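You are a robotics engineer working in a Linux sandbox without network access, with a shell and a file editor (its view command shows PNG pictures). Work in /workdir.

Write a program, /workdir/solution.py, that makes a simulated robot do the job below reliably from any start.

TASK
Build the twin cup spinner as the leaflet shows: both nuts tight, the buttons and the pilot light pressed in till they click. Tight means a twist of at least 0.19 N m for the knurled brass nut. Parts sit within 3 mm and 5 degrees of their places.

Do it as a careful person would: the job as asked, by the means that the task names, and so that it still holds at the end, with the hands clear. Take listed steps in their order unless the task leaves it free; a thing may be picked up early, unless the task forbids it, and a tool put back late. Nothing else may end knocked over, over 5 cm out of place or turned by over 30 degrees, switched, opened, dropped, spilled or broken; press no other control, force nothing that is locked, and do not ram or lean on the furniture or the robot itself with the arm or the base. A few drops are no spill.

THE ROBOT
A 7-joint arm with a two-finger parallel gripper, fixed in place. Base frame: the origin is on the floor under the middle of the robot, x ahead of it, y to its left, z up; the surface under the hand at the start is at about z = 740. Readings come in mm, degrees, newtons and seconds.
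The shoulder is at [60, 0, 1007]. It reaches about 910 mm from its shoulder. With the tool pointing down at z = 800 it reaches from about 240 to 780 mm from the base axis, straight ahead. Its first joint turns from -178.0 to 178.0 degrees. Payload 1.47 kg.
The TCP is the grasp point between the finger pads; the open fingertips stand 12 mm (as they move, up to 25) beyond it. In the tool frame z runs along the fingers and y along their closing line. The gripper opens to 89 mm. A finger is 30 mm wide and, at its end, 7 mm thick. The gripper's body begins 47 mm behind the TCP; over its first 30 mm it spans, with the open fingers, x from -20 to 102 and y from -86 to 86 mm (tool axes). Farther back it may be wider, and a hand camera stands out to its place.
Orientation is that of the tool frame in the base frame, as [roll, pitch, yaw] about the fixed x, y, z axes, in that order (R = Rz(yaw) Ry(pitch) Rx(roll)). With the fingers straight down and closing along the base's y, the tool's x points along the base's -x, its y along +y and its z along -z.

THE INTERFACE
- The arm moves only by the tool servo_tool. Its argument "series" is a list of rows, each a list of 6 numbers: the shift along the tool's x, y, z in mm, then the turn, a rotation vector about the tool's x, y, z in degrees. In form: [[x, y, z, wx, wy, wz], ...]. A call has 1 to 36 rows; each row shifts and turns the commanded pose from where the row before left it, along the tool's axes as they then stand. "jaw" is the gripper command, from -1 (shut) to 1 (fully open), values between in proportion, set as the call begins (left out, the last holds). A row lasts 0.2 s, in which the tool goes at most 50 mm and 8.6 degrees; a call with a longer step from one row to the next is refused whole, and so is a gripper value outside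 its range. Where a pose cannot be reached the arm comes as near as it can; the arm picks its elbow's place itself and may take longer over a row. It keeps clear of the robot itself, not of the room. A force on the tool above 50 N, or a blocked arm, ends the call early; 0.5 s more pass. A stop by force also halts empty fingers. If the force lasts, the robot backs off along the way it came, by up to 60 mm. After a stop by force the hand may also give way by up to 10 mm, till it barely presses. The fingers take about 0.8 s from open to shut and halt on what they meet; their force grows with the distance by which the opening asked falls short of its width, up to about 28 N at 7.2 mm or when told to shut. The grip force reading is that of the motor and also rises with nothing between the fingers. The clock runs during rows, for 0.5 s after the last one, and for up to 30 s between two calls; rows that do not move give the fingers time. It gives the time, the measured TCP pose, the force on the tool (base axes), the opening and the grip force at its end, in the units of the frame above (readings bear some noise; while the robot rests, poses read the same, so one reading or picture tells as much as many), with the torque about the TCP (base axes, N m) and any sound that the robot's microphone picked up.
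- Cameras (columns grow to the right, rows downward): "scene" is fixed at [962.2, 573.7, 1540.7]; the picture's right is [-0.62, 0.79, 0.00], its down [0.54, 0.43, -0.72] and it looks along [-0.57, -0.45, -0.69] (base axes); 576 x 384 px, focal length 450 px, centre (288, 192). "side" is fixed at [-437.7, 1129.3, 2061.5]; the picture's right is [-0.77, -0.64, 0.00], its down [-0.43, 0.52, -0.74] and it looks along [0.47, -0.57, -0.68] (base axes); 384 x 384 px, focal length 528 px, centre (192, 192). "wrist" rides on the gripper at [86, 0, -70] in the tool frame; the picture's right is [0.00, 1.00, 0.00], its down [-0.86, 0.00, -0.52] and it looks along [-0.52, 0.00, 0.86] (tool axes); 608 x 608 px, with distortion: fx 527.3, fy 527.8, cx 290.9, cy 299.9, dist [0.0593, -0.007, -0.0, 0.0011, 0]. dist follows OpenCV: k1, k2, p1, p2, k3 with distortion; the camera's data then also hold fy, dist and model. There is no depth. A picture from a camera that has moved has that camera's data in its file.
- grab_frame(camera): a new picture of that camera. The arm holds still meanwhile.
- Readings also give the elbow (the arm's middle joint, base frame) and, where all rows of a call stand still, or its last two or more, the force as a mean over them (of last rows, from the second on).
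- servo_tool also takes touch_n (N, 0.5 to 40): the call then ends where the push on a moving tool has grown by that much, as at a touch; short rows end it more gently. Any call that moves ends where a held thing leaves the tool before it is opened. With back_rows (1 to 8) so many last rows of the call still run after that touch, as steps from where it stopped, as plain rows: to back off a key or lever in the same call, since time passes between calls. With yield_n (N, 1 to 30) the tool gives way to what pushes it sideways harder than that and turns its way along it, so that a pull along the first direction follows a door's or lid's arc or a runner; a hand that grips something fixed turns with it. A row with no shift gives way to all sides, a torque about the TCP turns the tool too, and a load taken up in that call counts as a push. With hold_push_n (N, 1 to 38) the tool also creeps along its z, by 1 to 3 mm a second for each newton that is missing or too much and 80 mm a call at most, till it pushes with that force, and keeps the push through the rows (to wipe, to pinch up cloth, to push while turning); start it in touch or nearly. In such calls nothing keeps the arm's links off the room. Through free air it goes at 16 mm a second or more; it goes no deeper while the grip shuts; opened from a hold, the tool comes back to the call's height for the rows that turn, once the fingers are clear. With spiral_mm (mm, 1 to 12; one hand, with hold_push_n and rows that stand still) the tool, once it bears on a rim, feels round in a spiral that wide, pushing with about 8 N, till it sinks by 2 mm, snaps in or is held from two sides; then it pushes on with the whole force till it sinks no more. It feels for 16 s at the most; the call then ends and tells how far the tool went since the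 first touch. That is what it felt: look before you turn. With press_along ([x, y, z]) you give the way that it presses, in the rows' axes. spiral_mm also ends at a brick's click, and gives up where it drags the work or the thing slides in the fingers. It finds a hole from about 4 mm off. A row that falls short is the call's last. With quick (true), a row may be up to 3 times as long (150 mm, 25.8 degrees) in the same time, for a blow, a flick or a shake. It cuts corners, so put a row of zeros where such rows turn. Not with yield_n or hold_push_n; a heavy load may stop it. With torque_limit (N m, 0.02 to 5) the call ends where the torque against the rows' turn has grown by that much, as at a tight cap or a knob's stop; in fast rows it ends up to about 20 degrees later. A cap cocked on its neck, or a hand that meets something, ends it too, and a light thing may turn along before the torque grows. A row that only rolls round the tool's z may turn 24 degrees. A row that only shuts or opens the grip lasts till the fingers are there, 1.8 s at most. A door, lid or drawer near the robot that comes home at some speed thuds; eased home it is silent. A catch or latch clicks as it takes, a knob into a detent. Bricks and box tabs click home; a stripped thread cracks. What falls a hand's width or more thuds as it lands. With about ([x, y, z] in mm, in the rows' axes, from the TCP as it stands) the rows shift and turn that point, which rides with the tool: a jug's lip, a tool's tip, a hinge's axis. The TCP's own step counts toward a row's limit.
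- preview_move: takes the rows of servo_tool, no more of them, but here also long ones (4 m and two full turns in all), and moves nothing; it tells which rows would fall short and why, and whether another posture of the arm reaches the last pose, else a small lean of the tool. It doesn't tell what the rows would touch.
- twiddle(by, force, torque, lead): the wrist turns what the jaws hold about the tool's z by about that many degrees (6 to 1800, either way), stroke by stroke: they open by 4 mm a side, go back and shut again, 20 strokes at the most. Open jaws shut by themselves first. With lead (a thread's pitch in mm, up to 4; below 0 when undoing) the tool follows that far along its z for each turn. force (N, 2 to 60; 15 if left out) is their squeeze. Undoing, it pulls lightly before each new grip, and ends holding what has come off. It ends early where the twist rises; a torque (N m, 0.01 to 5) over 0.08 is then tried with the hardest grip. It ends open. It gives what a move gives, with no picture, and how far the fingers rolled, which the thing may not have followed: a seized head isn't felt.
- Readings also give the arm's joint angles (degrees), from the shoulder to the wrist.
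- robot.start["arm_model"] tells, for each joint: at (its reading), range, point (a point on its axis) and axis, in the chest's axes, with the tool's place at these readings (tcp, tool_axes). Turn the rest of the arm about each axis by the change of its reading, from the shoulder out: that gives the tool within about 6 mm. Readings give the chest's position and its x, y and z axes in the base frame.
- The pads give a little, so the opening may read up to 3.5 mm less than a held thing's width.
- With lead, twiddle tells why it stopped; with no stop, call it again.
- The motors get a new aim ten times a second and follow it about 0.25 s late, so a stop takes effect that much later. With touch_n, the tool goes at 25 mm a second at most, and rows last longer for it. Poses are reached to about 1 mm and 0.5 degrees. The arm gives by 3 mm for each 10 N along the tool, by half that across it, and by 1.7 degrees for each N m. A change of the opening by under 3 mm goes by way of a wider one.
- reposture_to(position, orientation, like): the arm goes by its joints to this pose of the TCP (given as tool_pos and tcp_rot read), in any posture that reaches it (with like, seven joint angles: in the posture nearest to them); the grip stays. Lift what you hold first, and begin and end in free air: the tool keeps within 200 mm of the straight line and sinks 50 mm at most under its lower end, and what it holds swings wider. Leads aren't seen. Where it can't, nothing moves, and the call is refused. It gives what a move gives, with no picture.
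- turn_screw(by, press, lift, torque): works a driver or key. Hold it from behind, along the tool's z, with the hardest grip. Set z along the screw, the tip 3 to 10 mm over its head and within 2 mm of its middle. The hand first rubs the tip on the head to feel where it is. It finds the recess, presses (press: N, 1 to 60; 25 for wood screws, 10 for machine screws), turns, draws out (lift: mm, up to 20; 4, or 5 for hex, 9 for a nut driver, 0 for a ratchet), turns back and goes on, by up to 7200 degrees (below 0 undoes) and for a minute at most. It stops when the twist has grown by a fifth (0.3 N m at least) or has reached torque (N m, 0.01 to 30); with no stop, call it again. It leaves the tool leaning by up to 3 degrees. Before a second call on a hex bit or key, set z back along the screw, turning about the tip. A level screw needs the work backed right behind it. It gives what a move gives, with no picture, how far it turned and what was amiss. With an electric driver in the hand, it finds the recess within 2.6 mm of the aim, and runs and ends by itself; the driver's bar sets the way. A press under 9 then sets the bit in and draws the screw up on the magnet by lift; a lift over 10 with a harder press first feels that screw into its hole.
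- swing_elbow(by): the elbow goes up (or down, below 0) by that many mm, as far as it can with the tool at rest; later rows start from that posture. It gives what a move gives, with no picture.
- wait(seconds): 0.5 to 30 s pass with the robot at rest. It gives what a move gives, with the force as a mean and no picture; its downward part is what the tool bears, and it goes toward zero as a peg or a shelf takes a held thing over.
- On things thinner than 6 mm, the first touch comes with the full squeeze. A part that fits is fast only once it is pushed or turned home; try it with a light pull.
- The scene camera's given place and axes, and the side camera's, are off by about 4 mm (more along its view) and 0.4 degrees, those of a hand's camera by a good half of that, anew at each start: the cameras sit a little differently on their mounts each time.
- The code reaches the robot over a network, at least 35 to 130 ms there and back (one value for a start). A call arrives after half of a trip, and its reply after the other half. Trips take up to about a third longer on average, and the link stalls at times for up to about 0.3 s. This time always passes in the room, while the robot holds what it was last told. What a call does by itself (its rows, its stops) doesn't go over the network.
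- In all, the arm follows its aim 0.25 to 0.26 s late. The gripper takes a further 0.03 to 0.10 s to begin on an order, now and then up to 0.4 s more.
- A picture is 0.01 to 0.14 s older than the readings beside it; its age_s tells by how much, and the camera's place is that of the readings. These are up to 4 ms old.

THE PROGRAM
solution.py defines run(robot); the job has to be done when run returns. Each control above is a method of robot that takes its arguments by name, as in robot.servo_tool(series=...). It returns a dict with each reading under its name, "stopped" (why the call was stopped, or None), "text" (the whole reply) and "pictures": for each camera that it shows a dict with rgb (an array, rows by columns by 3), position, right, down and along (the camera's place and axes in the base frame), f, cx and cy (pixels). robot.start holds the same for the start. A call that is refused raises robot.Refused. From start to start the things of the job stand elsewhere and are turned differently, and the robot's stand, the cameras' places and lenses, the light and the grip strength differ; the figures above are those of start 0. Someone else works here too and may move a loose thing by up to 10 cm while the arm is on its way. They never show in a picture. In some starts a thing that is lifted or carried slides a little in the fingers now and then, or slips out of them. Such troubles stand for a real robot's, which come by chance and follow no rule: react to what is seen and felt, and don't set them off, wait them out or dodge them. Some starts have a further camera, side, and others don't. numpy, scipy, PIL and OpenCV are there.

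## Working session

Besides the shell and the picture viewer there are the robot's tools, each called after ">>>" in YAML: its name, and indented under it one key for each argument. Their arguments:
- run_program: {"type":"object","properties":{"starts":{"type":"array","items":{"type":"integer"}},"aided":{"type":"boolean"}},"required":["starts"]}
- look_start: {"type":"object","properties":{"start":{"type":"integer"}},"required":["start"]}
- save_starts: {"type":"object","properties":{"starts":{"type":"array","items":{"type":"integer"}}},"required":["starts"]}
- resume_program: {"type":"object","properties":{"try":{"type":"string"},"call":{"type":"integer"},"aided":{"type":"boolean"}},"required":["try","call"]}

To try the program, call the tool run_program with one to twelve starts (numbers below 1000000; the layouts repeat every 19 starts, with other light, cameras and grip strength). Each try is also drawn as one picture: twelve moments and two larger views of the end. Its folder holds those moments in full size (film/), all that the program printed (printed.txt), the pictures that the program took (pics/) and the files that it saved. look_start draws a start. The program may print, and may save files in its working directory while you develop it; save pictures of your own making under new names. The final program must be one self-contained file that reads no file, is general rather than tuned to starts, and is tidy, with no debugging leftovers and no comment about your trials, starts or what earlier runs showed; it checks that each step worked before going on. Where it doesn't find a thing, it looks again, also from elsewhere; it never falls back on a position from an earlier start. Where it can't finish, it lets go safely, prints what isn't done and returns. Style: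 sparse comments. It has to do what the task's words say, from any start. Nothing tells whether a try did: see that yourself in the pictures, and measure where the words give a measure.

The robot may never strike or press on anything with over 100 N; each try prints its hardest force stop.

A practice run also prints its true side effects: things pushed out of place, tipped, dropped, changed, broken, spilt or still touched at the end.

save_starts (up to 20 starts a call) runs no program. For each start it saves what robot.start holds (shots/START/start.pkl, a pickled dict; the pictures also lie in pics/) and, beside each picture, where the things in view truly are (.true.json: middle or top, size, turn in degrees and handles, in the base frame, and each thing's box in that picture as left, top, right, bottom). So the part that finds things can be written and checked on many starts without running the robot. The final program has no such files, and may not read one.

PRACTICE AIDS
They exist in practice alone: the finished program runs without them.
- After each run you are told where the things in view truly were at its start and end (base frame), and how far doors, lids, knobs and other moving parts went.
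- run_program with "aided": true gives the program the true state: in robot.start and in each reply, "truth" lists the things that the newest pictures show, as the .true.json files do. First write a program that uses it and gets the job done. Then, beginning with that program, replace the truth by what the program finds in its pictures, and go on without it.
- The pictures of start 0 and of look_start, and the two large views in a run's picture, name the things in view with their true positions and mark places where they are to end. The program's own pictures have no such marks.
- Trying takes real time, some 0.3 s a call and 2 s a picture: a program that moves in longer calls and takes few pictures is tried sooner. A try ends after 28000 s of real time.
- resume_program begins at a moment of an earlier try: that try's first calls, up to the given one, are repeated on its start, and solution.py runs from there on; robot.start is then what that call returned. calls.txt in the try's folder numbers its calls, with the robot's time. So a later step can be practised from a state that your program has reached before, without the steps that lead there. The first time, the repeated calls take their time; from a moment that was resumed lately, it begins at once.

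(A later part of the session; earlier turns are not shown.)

```bash
cd /workdir && cat src/i_job.py
```

```text
# ---------------------------------------------------------------- the job

TWISTS = (0.28, 0.28, 0.28, 0.27, 0.25, 0.22)  # in N m, for the rounds on a nut; a weak grip slips before the higher ones
FIXTURES = [(PLATE, np.eye(4)), (FURNITURE, np.eye(4))]
SURVEY = [(-140, 0), (-140, -210), (-140, -420), (70, -420), (-40, -310), (70, -200),
          (70, 210), (150, 350), (70, 450), (-40, 520), (-140, 420), (-40, 320), (-140, 210)]
OUTSKIRTS = [(-140, 600), (170, 560), (230, 250), (120, 60), (0, -60), (220, -420), (-40, -540)]


class Part:
    """T is None while the part is lost; near is where it was last."""

    def __init__(self, kind):
        self.kind, self.T, self.near = kind, None, None

    @property
    def precarious(self):
        """Whether it lies aslant at the table's edge, from where it may creep off."""
        return (self.T is not None and gap(self.kind.levelled(self.T), self.T)[1] > 15
                and not on_table(apply(self.T, self.kind.shape.cloud), 5).all())

    def lose(self):
        self.T, self.near = None, self.T[:3, 3]


class Job:
    def __init__(self, robot):
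        self.arm, self.places = Arm(robot), leaflet()
        self.parts = [Part(place.kind) for place in self.places]
        self.ground = Relief().plus(FIXTURES + [(RACKS, np.eye(4))])
        self.held = self.grasp = None
        self.mirages, self.shunned, self.latest = [], [], np.eye(4)

    @property
    def loose(self):
        built = [place.part for place in self.places]
        return [part for part in self.parts if part not in built and part is not self.held]

    @property
    def undone(self):
        return [place for place in self.places if place.part is None]

    def things(self, *but):
        return [(part.kind.shape, part.T) for part in self.parts
                if part.T is not None and part not in but and part is not self.held]

    def planner(self, *but):
        return Planner(self.arm, self.ground.plus(self.things(*but)), self.shunned)

    def overhead(self):
        """A planner that also keeps clear of parts not yet found."""
        return Planner(self.arm, Relief(np.maximum(self.ground.plus(self.things()).z, 110)), self.shunned)

    def travel(self, goal, planner=None):
        load = [apply(self.grasp, self.held.kind.shape.cloud[::2])] if self.held else []
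        first, legs = (planner or self.planner()).way(goal, load)
        self.arm.move(first, 35)
        for leg in legs:
            try:
                self.arm.reposture(leg[-1])
            except Refusal:
                LOG("refused", self.arm.reading["joint angles"])
                self.arm.follow(leg, 25)
        self.arm.move(goal, 30)

    def look(self, planner, target, *wishes):
        self.latest = planner.viewpoint(np.array(target, float), *wishes)
        self.travel(self.latest, planner)
        self.arm.open(88)
        return self.arm.picture()

    # -------------------------------------------------------- finding things

    def find_plate(self):
        arm, camera = self.arm, self.arm.camera
        plate = Kind("plate", PLATE, SAME, [Z], [])
        arm.move(shifted(arm.aim, max(0, 1130 - arm.aim[2, 3]) * Z), 30)
        first = heading(arm.measured[:3, 3])
        for side in (0, -30, 30, -60, 60, -15, 15, -45, 45, -90, 90):
            camera.work = pose(R=turn(Z, first + side)) @ pose((560, 0, 740 - TABLE))
            try:
                arm.reposture(pose((-38, 0, 370), turn(Y, -31) @ FLIP))
            except Trouble:
                continue
            view = arm.picture()
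            fits = [fit(PLATE, T, [view], (9, 9, 9, 0.01, 0.01, 4), (10, 6, 3))
                    for T in Search(plate, [view], []).by_top(view, Z)]
            for T in best([(agreement(PLATE, T, [view]), T) for T in fits], 1):
                LOG("plate", side, agreement(PLATE, T, [view]), view.shows(apply(T, PLATE.edge)).mean())
                if agreement(PLATE, T, [view]) > 0.35 and view.shows(apply(T, PLATE.edge)).mean() > 0.6:
                    camera.work = camera.work @ T
                    return view
        raise Trouble("the plate was not found")

    def calibrate(self, views, overhead):
        """Finds the work frame and the camera's mount from the plate, seen from all sides."""
        camera = self.arm.camera
        for y, distance in ((0, 400), (90, 300), (-40, 300), (90, 300), (-40, 300), (90, 300), (0, 340)):
            views.append(self.look(overhead, (0, y, 20), (distance, distance + 50), (25, 45), views))
        camera.work = camera.work @ fit(PLATE, np.eye(4), views, (8, 8, 8, 0.01, 0.01, 2), (16, 10, 5, 3), mount_slack=(4, 0.6))
        board = np.array([(x, y, 0.0) for x in range(-190, -115, 5) for y in range(-400, 400, 5)])
        logs = np.log(4 + np.vstack([view.colours(view.project(board))[view.shows(board)] for view in views]))
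        wood = np.exp(np.median(logs - logs[:, 1:2], 0) + np.median(logs[:, 1])) - 4
        camera.gain = (WOOD / wood).astype(np.float32)

    def survey(self):
        camera, overhead = self.arm.camera, self.overhead()
        views = [self.find_plate()]
        self.calibrate(views, overhead)
        views += [self.look(overhead, (x, y, 0), (400, 360), (0, 7)) for x, y in SURVEY]
        self.spot(views, 0.3)
        camera.work = camera.work @ fit(PLATE, np.eye(4), views, (2, 2, 2, 0.01, 0.01, 1), (3, 2, 2),
                                        self.things(), mount_slack=(2, 0.3))
        if any(part.T is None for part in self.parts):
            self.spot(views + self.sweep(), 0.22)

    def sweep(self):
        overhead = self.overhead()
        return [self.look(overhead, (x, y, 0), (340, 380), (10, 22)) for x, y in SURVEY + OUTSKIRTS]

    def search(self, kind, views, *but):
        return Search(kind, views, FIXTURES + self.things(*but))

    def spot(self, views, least):
        """Seeks the loose parts that are lost, or that these pictures no longer show where they were."""
        for part in self.loose:
            if part.T is not None:
                search = self.search(part.kind, views, part)
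                if search.exposed(part.T) and search.rating(search.refined(part.T)) < 0.2:
                    part.lose()
        for kind in (hood, foam_arm, pan, button, pilot, post, tube, motor, roller, nut):
            lost = [part for part in self.loose if part.kind is kind and part.T is None]
            found = self.search(kind, views).run(len(lost)) if lost else []
            LOG("spot", kind.name, [(round(score, 2), T[:3, 3].round().tolist()) for score, T in found], skip=not lost)
            found = [(score * 0.7 ** sum(other is kind and norm(at - T[:3, 3]) < 15 for other, at in self.mirages), T)
                     for score, T in found]
            for part, T in zip(lost, best([row for row in found if row[0] > least], len(lost))):
                part.T = T

    def seek(self, part):
        """Looks again for a lost part, first around where it was and then everywhere."""
        overhead, views = self.overhead(), []
        if part.near is not None:
            for slants in ((0, 7), (18, 26), (18, 26), (18, 26)):
                views.append(self.look(overhead, part.near * (1, 1, 0), (380, 340), slants, views))
            self.spot(views, 0.36)
        if part.T is None:
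            self.spot(views + self.sweep(), 0.18)
        if part.T is None:
            raise Trouble(f"a {part.kind.name} was not found")

    def inspect(self, part):
        """Finds the part's exact pose in close pictures, which it returns."""
        kind = part.kind
        for least in (0.38, 0.33, 0.28):
            if part.T is None:
                self.seek(part)
            planner, target = self.planner(), part.T[:3, 3]
            distances = 175 + 1.3 * kind.shape.radius + np.array([0, 45, 100])
            views = [self.look(planner, target, distances + 30, (10, 24), (), kind.shape.radius)]
            while len(views) < 5:
                views.append(self.look(planner, target, distances, (38, 52), views, kind.shape.radius))
                T, score, lead = self.search(kind, views, part).settle(part.T)
                LOG("inspect", kind.name, SHOW(T), score, lead, views=views, T=T, T0=part.T, others=self.things(part), kind=kind.name)
                if score < 0.6 * least or (lead > 8 and score > least):
                    break
            if score > least:
                part.T = T
                return views
            self.mirages.append((kind, target))
            part.lose()
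        raise Trouble(f"a {kind.name} could not be made out")

    def seated(self, part, place, views):
        shape, others = part.kind.close_up, FIXTURES + self.things(part)
        T = fit(shape, place.goal, views, (2, 2, 1, 1.5, 1.5, 3), (8, 4, 2), others)
        LOG("placed", part.kind.name, (T - place.T)[:3, 3], part.kind.apart(T, place.T), agreement(shape, T, views, others, 3),
            views=views, T=T, others=self.things(part), kind=part.kind.name)
        if agreement(shape, T, views, others, 3) < 0.4 or not place.holds(T):
            return False
        part.T = T
        return True

    def look_over(self, target):
        """Pictures of the build from all sides; the work frame follows the plate if its board has slid."""
        camera, overhead, others, views = self.arm.camera, self.overhead(), self.things(), []
        for slants in ((40, 52), (40, 52), (40, 52), (10, 24)):
            views.append(self.look(overhead, target, (300, 350), slants, views))
        T = fit(PLATE, np.eye(4), views, (6, 6, 0.01, 0.01, 0.01, 2), (16, 10, 5, 3, 2), others)
        LOG("board", SHOW(T), agreement(PLATE, T, views, others), agreement(PLATE, np.eye(4), views, others))
        if agreement(PLATE, T, views, others) > 1.2 * agreement(PLATE, np.eye(4), views, others):
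            camera.work = camera.work @ T
        return views

    def audit(self):
        """Looks over the parts that only lie in their places, and marks those that have left them as undone."""
        views = self.look_over((0, -30, 35))
        for place in [place for place in self.places if place.part and place.kind in (post, roller, pan, foam_arm)]:
            search = self.search(place.kind, views, place.part)
            T = fit(place.kind.shape, place.goal, views, (2, 2, 1, 1.5, 1.5, 3), (8, 4, 2), search.others)
            score = agreement(place.kind.shape, T, views, search.others, 3)
            LOG("audit", place.kind.name, (T - place.T)[:3, 3], place.kind.apart(T, place.T), score, search.exposed(place.T),
                views=views, T=T, others=self.things(place.part), kind=place.kind.name)
            if search.exposed(place.T) and (score < 0.15 or score > 0.4 and not place.holds(T)):
                place.part = None

    # -------------------------------------------------------- handling

    def take(self, part, move, views):
        arm, shape, others = self.arm, part.kind.close_up, FIXTURES + self.things(part)
        part.T, self.latest = move.start, move.start @ move.grip.T
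        LOG("plan", part.kind.name, move.final, SHOW(self.latest), SHOW(move.target @ move.grip.T), move.grip.width, move.opening, move.grip.cost)
        arm.open(move.opening)
        self.travel(self.latest @ pose(-STANDOFF * Z))
        view = arm.picture()
        T = fit(shape, part.T, [view] + views, (1, 1, 1, 0.2, 0.2, 2), (5, 2), others)
        LOG("pregrasp", SHOW(inv(part.T) @ T), agreement(shape, T, [view], others, 4), views=[view], T=T, kind=part.kind.name)
        if agreement(shape, T, [view], others, 4) < 0.2 and view.shows(apply(T, shape.edge), others).mean() > 0.3:
            raise Trouble(f"the {part.kind.name} has moved")
        part.T, goal = T, T @ move.grip.T
        if arm.touch(goal, 6, 5) and gap(arm.tool, goal)[0] > 1.5:
            raise Trouble(f"the fingers met something beside the {part.kind.name}")
        arm.open(0)
        LOG("closed", arm.width, move.grip.width, SHOW(inv(goal) @ arm.tool), arm.reading["ft_force"])
        if not (arm.holding and -4.5 < arm.width - move.grip.width < 2):
            arm.open(max(move.opening, arm.width + 6))
            raise Trouble(f"the fingers missed the {part.kind.name}")
        self.held, self.grasp = part, shifted(inv(move.grip.T), (inv(arm.tool) @ goal)[:3, 3] * (1, 0, 1))
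        if arm.touch(shifted(arm.aim, 26 * Z), 18, 5):
            raise Trouble(f"the {part.kind.name} is caught")
        self.check_grasp()

    def check_grasp(self):
        view, kind = self.arm.picture(), self.held.kind
        grasp, score = in_fingers(kind, self.grasp, view)
        LOG("inhand", SHOW(grasp @ inv(self.grasp))[3:], (grasp - self.grasp)[:3, 3], score, self.arm.width,
            views=[view], T=view.tool @ grasp, T0=view.tool @ self.grasp, kind=kind.name)
        if not self.arm.holding or score < 0.2:
            raise Trouble(f"the {kind.name} is not in the fingers as it was")
        self.grasp = grasp

    def bring(self, target, entry):
        """Carries the part to just over its target; returns the tool pose that sets it there."""
        arm, kind = self.arm, self.held.kind
        self.latest = target @ inv(self.grasp)
        self.travel(shifted(self.latest, (entry + 18) * Z))
        self.check_grasp()
        tool = target @ inv(self.grasp)
        if arm.touch(shifted(tool, (entry + 3) * Z), 6, 4):
            raise Trouble(f"the {kind.name} met something on its way")
        foot = np.r_[target[:2, 3], apply(target, kind.shape.cloud)[:, 2].min()]
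        arm.home_in(shifted(tool, (entry + 3) * Z), apply(inv(tool), foot))
        return tool

    def lower(self, tool):
        """Lowers the part till it bears on something; returns how far it is over its seat."""
        arm = self.arm
        if arm.tool[2, 3] - tool[2, 3] < 35 or not arm.touch(shifted(tool, 22 * Z), 5, 2.5):
            arm.touch(shifted(tool, -5 * Z), 6)
        LOG("lower", (arm.tool - tool)[:3, 3], arm.reading["ft_force"], arm.reading["stopped"] is not None)
        return arm.tool[2, 3] - tool[2, 3]

    def let_go(self):
        arm, part = self.arm, self.held
        opening = self.planner().jaws(arm.tool, arm.width, -1.5)[1] or arm.width + 6
        part.T, self.held = arm.tool @ self.grasp, None
        arm.open(opening)
        arm.move(arm.aim @ pose(-STANDOFF * Z), 10)

    def set_down(self, target):
        self.lower(self.bring(target, 2))
        self.let_go()

    def insert(self, target, place):
        arm, kind = self.arm, place.kind
        proud = PROUD.get(kind, 0)
        for spiral in (2, 3, 4):
            tool = self.bring(target, place.entry)
            if self.lower(tool) > proud + 2.2:
                arm.feel("servo_tool", series=STILL * 10, hold_push_n=6, spiral_mm=spiral, press_along=(-arm.tool[2, :3]).tolist())
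                LOG("spiral", (arm.tool - tool)[:3, 3], TEXT(arm.reading))
            *aside, height = (arm.tool - tool)[:3, 3]
            if norm(aside) < 4 and -3 < height - proud <= 2.2:
                return self.let_go()
            arm.touch(shifted(arm.aim, (tool[2, 3] + place.entry + 10 - arm.aim[2, 3]) * Z), 18, 4)
        raise Trouble(f"the {kind.name} did not go in")

    def push(self, part, stroke):
        arm = self.arm
        self.latest = stroke[0]
        arm.open(0)
        self.travel(shifted(stroke[0], STANDOFF * Z))
        if arm.touch(stroke[0], 6, 5) or arm.touch(stroke[1], 12, 5):
            raise Trouble(f"the {part.kind.name} could not be pushed")
        arm.move(between(*stroke, 1 - 8 / gap(*stroke)[0]), 5)
        arm.move(shifted(arm.aim, STANDOFF * Z), 10)

    def over(self, place, height, opening, edge=0):
        """Brings the hand over a fastener, leaning only if it is far; returns the pose with the fingertips at this height."""
        arm, point = self.arm, np.r_[place.goal[:2, 3], height]
        outward = pose(point, turn(Z, heading(point - arm.shoulder)))
        tool = outward @ pose(fingertip(opening) * Z, FLIP)
        if not arm.solve([shifted(tool, 40 * Z)])[1][0]:
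            tool = outward @ pose(R=turn(Y, -15) @ FLIP) @ pose((edge, 0, -fingertip(opening)))
        arm.open(opening)
        self.travel(shifted(tool, 35 * Z))
        arm.move(shifted(tool, 17 * Z))
        arm.home_in(shifted(tool, 17 * Z), apply(inv(tool), point))
        return tool

    def twiddle(self, twist):
        stopped = self.arm.feel("twiddle", by=1800, torque=twist, lead=1)
        LOG("twiddle", self.arm.tool[:3, 3], self.arm.reading["joint angles"][2], TEXT(self.arm.reading))
        return "torque asked for" in (stopped or "")

    def wind(self, twist):
        """Turns a nut by strokes about the vertical, which a leaning hand can also make, till two in a row stall."""
        arm, middle, stalls = self.arm, self.arm.aim, 0
        for _ in range(12):
            back = np.linspace(heading((arm.aim @ inv(middle))[:3, 0]), 48, 9)
            arm.open(34)
            arm.follow([pose(middle[:3, 3], turn(Z, a) @ middle[:3, :3]) for a in back], 28)
            arm.open(0)
            stalls = stalls + 1 if arm.twist(96, twist) else 0
            LOG("wind", _, arm.tool[:3, 3], TEXT(arm.reading))
            if stalls == 2:
                return True
        return False

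    def tighten(self, part, place):
        """Runs a nut down in rounds, with the hand set anew for each, till the twist is reached."""
        arm, seat, height = self.arm, place.T[2, 3], part.T[2, 3]
        for k, twist in enumerate(TWISTS):
            self.latest = tool = self.over(place, max(seat, height - 2 - 2.5 * k), 36, 6.5)
            arm.touch(tool, 6, 3)
            arm.open(0)
            LOG("nut", (arm.tool - tool)[:3, 3], arm.width, arm.reading["ft_force"])
            if abs(arm.width - 24) > 3:
                raise Trouble("the fingers missed the nut")
            tight = self.twiddle(twist) if tool[2, 2] < -0.99 and k < 3 else self.wind(twist)
            part.T = place.T
            arm.open(38)
            arm.move(shifted(arm.aim, 35 * Z), 10)
            if tight:
                return self.seated(part, place, self.look_over((0, 50, 50))) and part.T[2, 3] < seat + 0.8
        raise Trouble("the nut did not come tight")

    def press(self, part, place):
        """Presses on the cap with shut fingers till it clicks."""
        arm = self.arm
        tool = self.over(place, place.T[2, 3] + 10, 0, 14)
        for force in (16, 24, 34):
            if "snap" not in arm.heard:
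                arm.move(shifted(tool, 10 * Z), 5)
                arm.touch(shifted(tool, -14 * Z), force)
                LOG("press", force, (arm.tool - tool)[:3, 3], TEXT(arm.reading))
        arm.move(shifted(tool, 40 * Z), 10)
        part.T = place.goal
        return "snap" in arm.heard

    # -------------------------------------------------------- the steps

    def neighbours(self, part, place):
        return best([(other.kind.shape.radius - min(gap(other.T, part.T)[0], gap(other.T, place.T)[0]), other)
                     for other in self.loose if other is not part and other.T is not None], 4)

    def clear_away(self, part):
        views = self.inspect(part)
        move = self.planner(part).transfer(part.kind, part.T)
        if move is None:
            return self.shove(part, None)
        self.take(part, move, views)
        self.set_down(move.target)

    def shove(self, part, place):
        """Pushes a part that cannot be taken to where it can."""
        planner = self.planner(part)
        shoves = planner.shoves(part.kind, part.T)
        if not shoves:
            raise Trouble(f"there is no way to take the {part.kind.name}")
        ends = ((np.linalg.matrix_power(moved @ inv(part.T), times) @ part.T, (stroke, moved))
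                for times in (1, 2, 3) for stroke, moved in shoves)
        helpful = (shove for T, shove in ends if planner.vacant(part.kind, T) and planner.transfer(part.kind, T, place))
        stroke, moved = next(helpful, shoves[0])
        LOG("shove", SHOW(stroke[0]), SHOW(stroke[1]), SHOW(moved))
        self.push(part, stroke)
        part.T = moved

    def fetch(self, part, place, views):
        """Makes one move toward having the part in its place; tells whether it is there now."""
        kind, neighbours = part.kind, self.neighbours(part, place)
        for other in neighbours:
            if Relief().plus([(other.kind.shape, other.T)]).grown(2).room(apply(place.goal, kind.shape.cloud)) < 0:
                return self.clear_away(other)
        move = self.planner(part).transfer(kind, part.T, place)
        if move is None:
            for others in [[other] for other in neighbours] + [neighbours[:2], neighbours]:
                if others and self.planner(part, *others).transfer(kind, part.T, place):
                    return self.clear_away(others[0])
            return self.shove(part, place)
        self.take(part, move, views)
        if move.final:
            self.insert(move.target, place)
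        else:
            self.set_down(move.target)
        return move.final

    def build(self, place):
        part = min((part for part in self.loose if part.kind is place.kind),
                   key=lambda part: 1e4 if part.T is None else gap(part.T, place.T)[0])
        if place.tries == 1:
            self.arm.heard = ""
        views = self.inspect(part)
        done = place.holds(part.T)
        if not done and self.fetch(part, place, views):
            done = place.kind in PROUD or self.seated(part, place, [self.arm.picture()])
        if done and place.kind is nut:
            done = self.tighten(part, place)
        elif done and place.kind in PROUD and "snap" not in self.arm.heard:
            done = self.press(part, place)
        place.part = part if done else None

    def free_hand(self):
        """Puts back what the fingers still hold and draws them away; returns a part that has fallen from them."""
        arm, part = self.arm, self.held
        arm.call("wait", seconds=1)
        if part and arm.holding:
            with contextlib.suppress(Trouble):
                self.travel(shifted(part.T @ inv(self.grasp), 30 * Z))
            if arm.holding:
                arm.touch(shifted(arm.aim, (TABLE - arm.aim[2, 3]) * Z), 5, 2)
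                return self.let_go()
        if part:
            part.T, self.held = arm.tool @ self.grasp, None
            part.lose()
        if arm.holding and not arm.opening:
            arm.open(arm.width + 10)
        if arm.tool[2, 3] < 170:
            arm.touch(arm.aim @ pose(-STANDOFF * Z), 15, 5)
        return part

    def recover(self):
        for _ in range(3):
            with contextlib.suppress(Trouble):
                fallen = self.free_hand()
                self.audit()
                if fallen:
                    self.seek(fallen)
                return

    @contextlib.contextmanager
    def attempt(self):
        try:
            yield
        except Trouble as trouble:
            print(f"Trying again: {trouble}")
            LOG("TROUBLE", trouble)
            self.shunned.append(self.latest)
            self.recover()

    def work(self):
        self.survey()
        for part in self.parts * 3:
            if part.precarious:
                with self.attempt():
                    self.clear_away(part)
        while self.undone:
            place = self.undone[0]
            place.tries += 1
            if place.tries > 12:
                raise Trouble(f"the {place.kind.name} could not be built in")
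            with self.attempt():
                self.build(place)
                if not self.undone:
                    self.audit()


def run(robot):
    job = Job(robot)
    try:
        job.work()
    except Trouble as trouble:
        print(f"Giving up: {trouble}")
        job.recover()
    if job.undone:
        print("Not done:", ", ".join(place.kind.name for place in job.undone))
    else:
        print("The spinner is built.")
```

```bash
cd /workdir && cat src/a_geom.py src/b_shape.py src/c_parts.py
```

```text
"""Builds the twin cup spinner. Lengths are in mm, poses are 4 x 4 matrices."""
import collections
import contextlib
import functools
import itertools

import cv2
import numpy as np
from scipy.fft import fft2, fftfreq, ifft2
from scipy.spatial.transform import Rotation

X, Y, Z = np.eye(3)
norm = np.linalg.norm


# ---------------------------------------------------------------- geometry

def unit(v):
    v = np.asarray(v, float)
    return v / np.maximum(norm(v, axis=-1, keepdims=True), 1e-9)


def turn(axis, degrees):
    return Rotation.from_rotvec(unit(axis) * np.radians(degrees)).as_matrix()


def pose(p=(0, 0, 0), R=None):
    T = np.eye(4)
    T[:3, 3] = p
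    if R is not None:
        T[:3, :3] = R
    return T


def inv(T):
    return pose(-T[:3, :3].T @ T[:3, 3], T[:3, :3].T)


def apply(T, points):
    return np.asarray(points, float) @ T[:3, :3].T + T[:3, 3]


def shifted(T, d):
    return pose(T[:3, 3] + d, T[:3, :3])


def rotvec(R):
    return Rotation.from_matrix(R).as_rotvec()


def small_pose(d):
    return pose(d[:3], Rotation.from_rotvec(d[3:6]).as_matrix())


def angle(a, b):
    return float(np.degrees(np.arccos(np.clip(unit(a) @ unit(b), -1, 1))))


def swing(a, b):
    """The shortest turn that takes direction a to b."""
    axis = np.cross(a, b)
    if norm(axis) < 1e-6:
        axis = np.cross(a, X if abs(unit(a)[0]) < 0.9 else Y)
    return turn(axis, angle(a, b))


def frame_yz(y, z):
    z = unit(z)
    y = unit(y - (y @ z) * z)
    return np.column_stack([np.cross(y, z), y, z])


def heading(v):
    return float(np.degrees(np.arctan2(v[1], v[0])))


def wrap(degrees):
    return (degrees + 180) % 360 - 180


def ramp(x, zero, one):
    return np.clip((x - zero) / (one - zero), 0, 1)


def best(scored, count):
    return [item for _, item in sorted(scored, key=lambda row: -row[0])[:count]]


# ---------------------------------------------------------------- shapes

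SHADED = ["steel", "purple", "grey", "pink"]


def box(xs, ys, zs, stuff, soft=0.0):
    """A box whose edges are rounded by soft."""
    low, high = np.sort([xs, ys, zs], 1).T.astype(float)
    return dict(T=pose((low + high) / 2), half=(high - low) / 2, slope=None, stuff=stuff, soft=soft)


def rod(radius, span, stuff, soft=0.0, at=(0, 0, 0), axis=Z):
    """A cylinder, or a cone for a pair of radii, over a span of its axis."""
    r0, r1 = np.broadcast_to(radius, 2)
    half = np.array([r0 + r1, r0 + r1, span[1] - span[0]]) / 2
    T = pose(np.array(at) + axis * np.mean(span), swing(Z, axis))
    return dict(T=T, half=half, slope=(r1 - r0) / (2 * half[2]), stuff=stuff, soft=soft)


def walls(at, half, thick, zs, stuff, soft=0.0):
    (x, y), (a, b) = at, half
    return [side for s in (-1, 1) for side in (
        box((x + s * a, x + s * (a - thick)), (y - b, y + b), zs, stuff, soft),
        box((x - a + thick / 2, x + a - thick / 2), (y + s * b, y + s * (b - thick)), zs, stuff, soft))]


class Shape:
    """A union of boxes and rods, with points along its edges and over its skin."""

    def __init__(self, solids, pitch):
        self.solids, self.pitch = solids, pitch
        self.R = np.array([s["T"][:3, :3] for s in solids])
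        self.p = np.array([s["T"][:3, 3] for s in solids])
        self.half = np.array([s["half"] for s in solids])
        self.round = np.array([s["slope"] is not None for s in solids])
        self.slope = np.array([s["slope"] or 0.0 for s in solids])
        self.soft = np.array([s["soft"] for s in solids])
        self.stuff = np.array([s["stuff"] for s in solids] + ["air"])
        self.edge, self.tangent, self.edge_of = self.gather(self.rims)
        self.skin, self.normal, self.skin_of = self.gather(self.faces, lift=0.1)
        self.cloud = np.vstack([self.edge, self.skin])
        self.radius = norm(self.cloud, axis=1).max()

    def steps(self, half, pitch=None):
        n = max(1, int(round(2 * half / (pitch or self.pitch))))
        return ((np.arange(n) + 0.5) / n * 2 - 1) * half

    def ring(self, radius, pitch=None):
        a = self.steps(np.pi * max(radius, 2), pitch) / max(radius, 2)
        return np.column_stack([np.cos(a), np.sin(a), 0 * a])

    def rims(self, half, slope):
        if slope is not None:
            for z in (-half[2], half[2]):
                out = self.ring(half[0], min(self.pitch, half[0] / 2))
                yield out * (half[0] + slope * z) + z * Z, np.cross(Z, out)
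            return
        for k, a, b in itertools.product(range(3), (-1, 1), (-1, 1)):
            along = np.eye(3)[k]
            yield np.outer(self.steps(half[k]), along) + np.roll([0, a, b], k) * half, along

    def faces(self, half, slope):
        pitch = 1.6 * self.pitch
        if slope is not None:
            out = self.ring(half[0], pitch)
            for z in self.steps(half[2], pitch):
                yield out * (half[0] + slope * z) + z * Z, unit(out - slope * Z)
            for s in (-1, 1):
                middle = (half[0] + slope * s * half[2]) / 2
                for r in middle + self.steps(middle, pitch):
                    yield self.ring(r, pitch) * r + s * half[2] * Z, s * Z
            return
        for k, s in itertools.product(range(3), (-1, 1)):
            spans = [[s * half[j]] if j == k else self.steps(half[j], pitch) for j in range(3)]
            yield np.array(list(itertools.product(*spans))), s * np.eye(3)[k]

    def gather(self, source, lift=0.0):
        rows = [(apply(s["T"], p), np.broadcast_to(d, p.shape) @ s["T"][:3, :3].T, np.full(len(p), i))
                for i, s in enumerate(self.solids) for p, d in source(s["half"], s["slope"])]
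        points, directions, owner = (np.concatenate(column) for column in zip(*rows))
        outside = self.distance(points + lift * directions) > (0.01 if lift else -0.1)
        return points[outside], directions[outside], owner[outside]

    def distance(self, points):
        """Signed distance of points from the shape."""
        local = (points[None] - self.p[:, None]) @ self.R
        d = np.abs(local) - self.half[:, None]
        rods = local[self.round]
        d[self.round, :, 0] = (norm(rods[..., :2], axis=2) - self.half[self.round, :1]
                               - self.slope[self.round, None] * np.clip(rods[..., 2], -self.half[self.round, 2:],
                                                                        self.half[self.round, 2:]))
        d[self.round, :, 1] = -1e3
        return (norm(np.maximum(d, 0), axis=2) + np.minimum(d.max(2), 0)).min(0)

    def cast(self, eye, rays, shrink=0.0):
        """For each ray the distance to the first solid it meets, that solid (-1: none) and the face's axis."""
        o = (eye - self.p)[:, None] @ self.R
        d = rays @ self.R
        d[np.abs(d) < 1e-9] = 1e-9
        half = np.maximum(self.half - shrink, 1e-3)[:, None]
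        near, far = (-np.sign(d) * half - o) / d, (np.sign(d) * half - o) / d
        k = self.round
        if k.any():
            o, d, slope = o[k], d[k], self.slope[k, None]
            r, dr = half[k, :, 0] + slope * o[..., 2], slope * d[..., 2]
            a = (d[..., :2] ** 2).sum(2) - dr ** 2
            b = (o[..., :2] * d[..., :2]).sum(2) - r * dr
            square = b * b - a * ((o[..., :2] ** 2).sum(2) - r * r)
            root = np.sqrt(np.maximum(square, 0))
            enter = np.where((a < 0) & (dr < 0), -1e9, (-b - root) / a)
            near[k, :, 0] = near[k, :, 1] = np.where(square < 0, 1e9, enter)
            far[k, :, 0] = far[k, :, 1] = np.where((a < 0) & (dr > 0), 1e8, (-b + root) / a)
        first = near.max(2)
        first[(first > far.min(2)) | (first < 0)] = 1e9
        solid, ray = first.argmin(0), np.arange(len(rays))
        depth = first[solid, ray]
        return depth, np.where(depth < 1e9, solid, -1), near[solid, ray].argmax(1)

    def hides(self, eye, points, shrink=0.08):
        return self.cast(eye, unit(points - eye), shrink)[0] < norm(points - eye, axis=1) - 0.3

    def outline(self, eye, pixel):
        """The edges that show from the eye: points, tangents, the stuff on both sides and their solids."""
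        rows = [(self.edge, self.tangent, self.edge_of)]
        for i in np.flatnonzero(self.round & (self.half[:, 2] > 0.3)):
            o, (r, _, h), slope = (eye - self.p[i]) @ self.R[i], self.half[i], self.slope[i]
            cosine = (r + slope * o[2]) / max(norm(o[:2]), 1e-6)
            for s in (-1, 1) if abs(cosine) < 1 else ():
                a = np.arctan2(o[1], o[0]) + s * np.arccos(cosine)
                out = np.array([np.cos(a), np.sin(a), 0])
                p = (r * out + np.outer(self.steps(h), Z + slope * out)) @ self.R[i].T + self.p[i]
                rows.append((p, np.tile(self.R[i] @ unit(Z + slope * out), (len(p), 1)), np.full(len(p), i)))
        points, tangents, owner = (np.concatenate(column) for column in zip(*rows))
        seen = ~self.hides(eye, points)
        points, tangents, owner = points[seen], tangents[seen], owner[seen]
        rays = unit(points - eye)
        aside = unit(np.cross(rays, tangents))
        across = 1.5 * pixel * aside
        (d0, s0, f0), (d1, s1, f1) = (self.cast(eye, unit(rays + s * across)) for s in (-1, 1))
        sides = np.column_stack([self.stuff[s0], self.stuff[s1]])
        close = [self.stuff[self.cast(eye, unit(rays + s * across))[1]] for s in (-0.15, 0.15)]
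        border = (sides[:, 0] != sides[:, 1]) & (close[0] != close[1])
        crease = (sides[:, 0] == sides[:, 1]) & np.isin(sides[:, 0], SHADED) & ((f0 != f1) | (np.abs(d0 - d1) > 6))
        real = border | crease
        points = points - (self.soft[owner] * self.bulge(points, owner, aside))[:, None] * aside
        return points[real], tangents[real], sides[real], owner[real]

    def bulge(self, points, owner, aside):
        """How far sharp edges stand out past ones rounded by 1, seen from the side."""
        local = np.einsum("ni,nij->nj", points - self.p[owner], self.R[owner])
        corner = np.sign(local)
        corner[self.round[owner], :2] = unit(local[self.round[owner], :2])
        reach = np.einsum("nij,nj,ni->n", self.R[owner], corner, aside)
        return reach - np.clip(reach, -1, 1)


# ---------------------------------------------------------------- models
# The work frame lies on the board under the plate, with x away from the robot and y toward the motors.

TABLE, PLATE_TOP, STUD_TOP = -12.0, 6.0, 118.0
SIDES = (-1, 1)

PLATE = Shape([box((-105, 105), (-137, 155), (0, PLATE_TOP), "plate")] + [solid for s in SIDES for solid in (
    *walls((42 * s, 118), (26.3, 13.3), 2.5, (PLATE_TOP, 49), "black"),
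    *walls((42 * s, -12), (24.4, 8.3), 2.7, (PLATE_TOP, 20), "black"),
    *walls((42 * s, -86), (30.7, 43.8), 2.7, (PLATE_TOP, 11), "black"),
    box((17 * s, 67 * s), (106, 130), (PLATE_TOP, 37), "black"),
    rod(3, (PLATE_TOP, STUD_TOP), "steel", at=(84 * s, 124, 0)))], 5)

RACKS = Shape([box((-3, 113), ys, (0, 33), "wood") for ys in ((-198, -184), (-312, -298))]
              + [box((-64, -46), (y - 5, y + 5), (0, 17), "wood") for y in (-195, -255, -315, -375)]
              + [rod(r, (0, 8), "wood", at=(-155, y, 0)) for r, y in ((11, 110), (13, 170), (13, 230))]
              + [rod(3, (0, 22), "wood", at=(-80, y, 0)) for y in (320, 380)], 8)

FURNITURE = Shape([box((-200, 140), (-421, 421), (TABLE, 0), "wood"), box((-450, 430), (-750, -690), (TABLE, 700), "wall")]
                  + [box((172 + 15 * k, 430), (-310, 190), (TABLE, 15 + 23 * k), "card") for k in range(13)], 60)

MOTOR = Shape([box((-22, -2), (-23, 23), (-26, 26), "steel", 2),
               rod(13.5, (-38, -22), "brass", 3, at=(0, 0, 4), axis=X),
               rod(3, (-2, 12), "steel", at=(0, 0, 2), axis=X),
               box((12, 16), (-9.45, 9.45), (-7.2, 8), "black"),
               box((12, 38), (-9.45, 9.45), (-7.2, -4.5), "black")]
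              + [box((12, 38), (6.7 * s, 9.45 * s), (-7.2, 8), "black") for s in SIDES], 3)

TUBE = Shape([rod(6.92, (-47, 47), "steel")] + [rod(4.3, (47 * s - 0.05, 47 * s + 0.05), "hole") for s in SIDES], 3.5)

HOOD = Shape([box((-26.5, 26.5), (-100, 100), (46, 49), "purple"),
              box((-26.5, -23.5), (-100, 100), (-49, 49), "purple"),
              box((23.5, 26.5), (-100, 100), (16.5, 49), "purple"),
              box((-22.3, 22.3), (-100.05, -99.95), (-12, 18), "label")]
             + [box((23.5, 26.5), ys, (-49, 49), "purple") for ys in ((-100, -49), (-35, 35), (49, 100))]
             + [box((-26.5, 26.5), (97 * s, 100 * s), (-49, 49), "purple") for s in SIDES]
             + [rod(r, (48.95, 49.05), "hole", at=(0, y, 0))
                for r, y in ((3.6, -84), (8.1, -38), (6.1, 0), (8.1, 38), (3.6, 84))], 6)

# Polished brass mirrors the colours around it, so close up a nut is known by its outline alone.
NUT, PLAIN_NUT = (Shape([rod(12.45, (-2.9, 7), stuff), rod(7, (-7, -2.9), stuff)]
                        + [rod(3.7, (7 * s - 0.05, 7 * s + 0.05), "hole") for s in SIDES], 2) for stuff in ("brass", "steel"))

BUTTON = Shape([rod(7.8, (-11, -3.5), "black", 1), rod(10.65, (-3.5, 4.9), "steel"), rod(8.85, (4.9, 9.7), "red", 1.2)], 1.8)

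PILOT = Shape([rod(5.7, (-11, -3.1), "black", 1), rod(8.25, (-3.1, 5.1), "steel"), rod(6.35, (5.1, 10), "green", 1.3)], 1.5)

POST = Shape([box((-5, 5), (-20.9, 20.9), (-23, 15.4), "grey")]
             + [box((-5, 5), ys, (-23, 22.4), "grey") for ys in ((-20.9, -14.5), (-7.5, 7.5), (14.5, 20.9))], 2.3)

ROLLER = Shape([rod(3, (-5.8, 5.8), "steel")] + [rod(8.9, span, "yellow", 1.2) for span in ((5.8, 13.5), (-13.5, -5.8))], 1.8)

PAN = Shape([box((-39.8, 39.8), (-26.9, 26.9), (-8, -5.3), "pink", 3.8),
             *walls((0, 0), (39.8, 26.9), 2.8, (-5.4, 8.2), "pink", 1)], 4)

FOAM_ARM = Shape([box((-5.9, 5.9), (-5.9, 5.9), (-105, -80), "steel"), rod(10.9, (-80, 34.4), "white"),
                  rod(23.8, (34.4, 94.2), "orange"), rod((23.8, 18.7), (94.2, 105), "orange")], 3.5)


def fingertip(width):
    """How far the fingertips stand beyond the TCP."""
    return np.sqrt(55 ** 2 - (width / 2 - 8.9) ** 2) - 29.9


@functools.lru_cache(None)
def fingers(width):
    h, t = width / 2, fingertip(width)
    return Shape([solid for s in SIDES for solid in (
        box((-15, 15), (s * h, s * (h + 7)), (t - 39, t), "black"),
        box((-11, 11), (s * h, s * (h + 13)), (t - 39, t - 15), "black"),
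        box((-17, 17), (s * (h + 2), s * (h + 19)), (t - 56, t - 38), "black"),
        box((-19, 19), (s * (h + 2), s * (h + 35)), (-48, t - 55), "black"))], 4)


PALM = Shape([box((-22, 104), (-86, 86), (-77, -47), "black"), box((-45, 125), (-86, 86), (-180, -77), "black")], 9)
```

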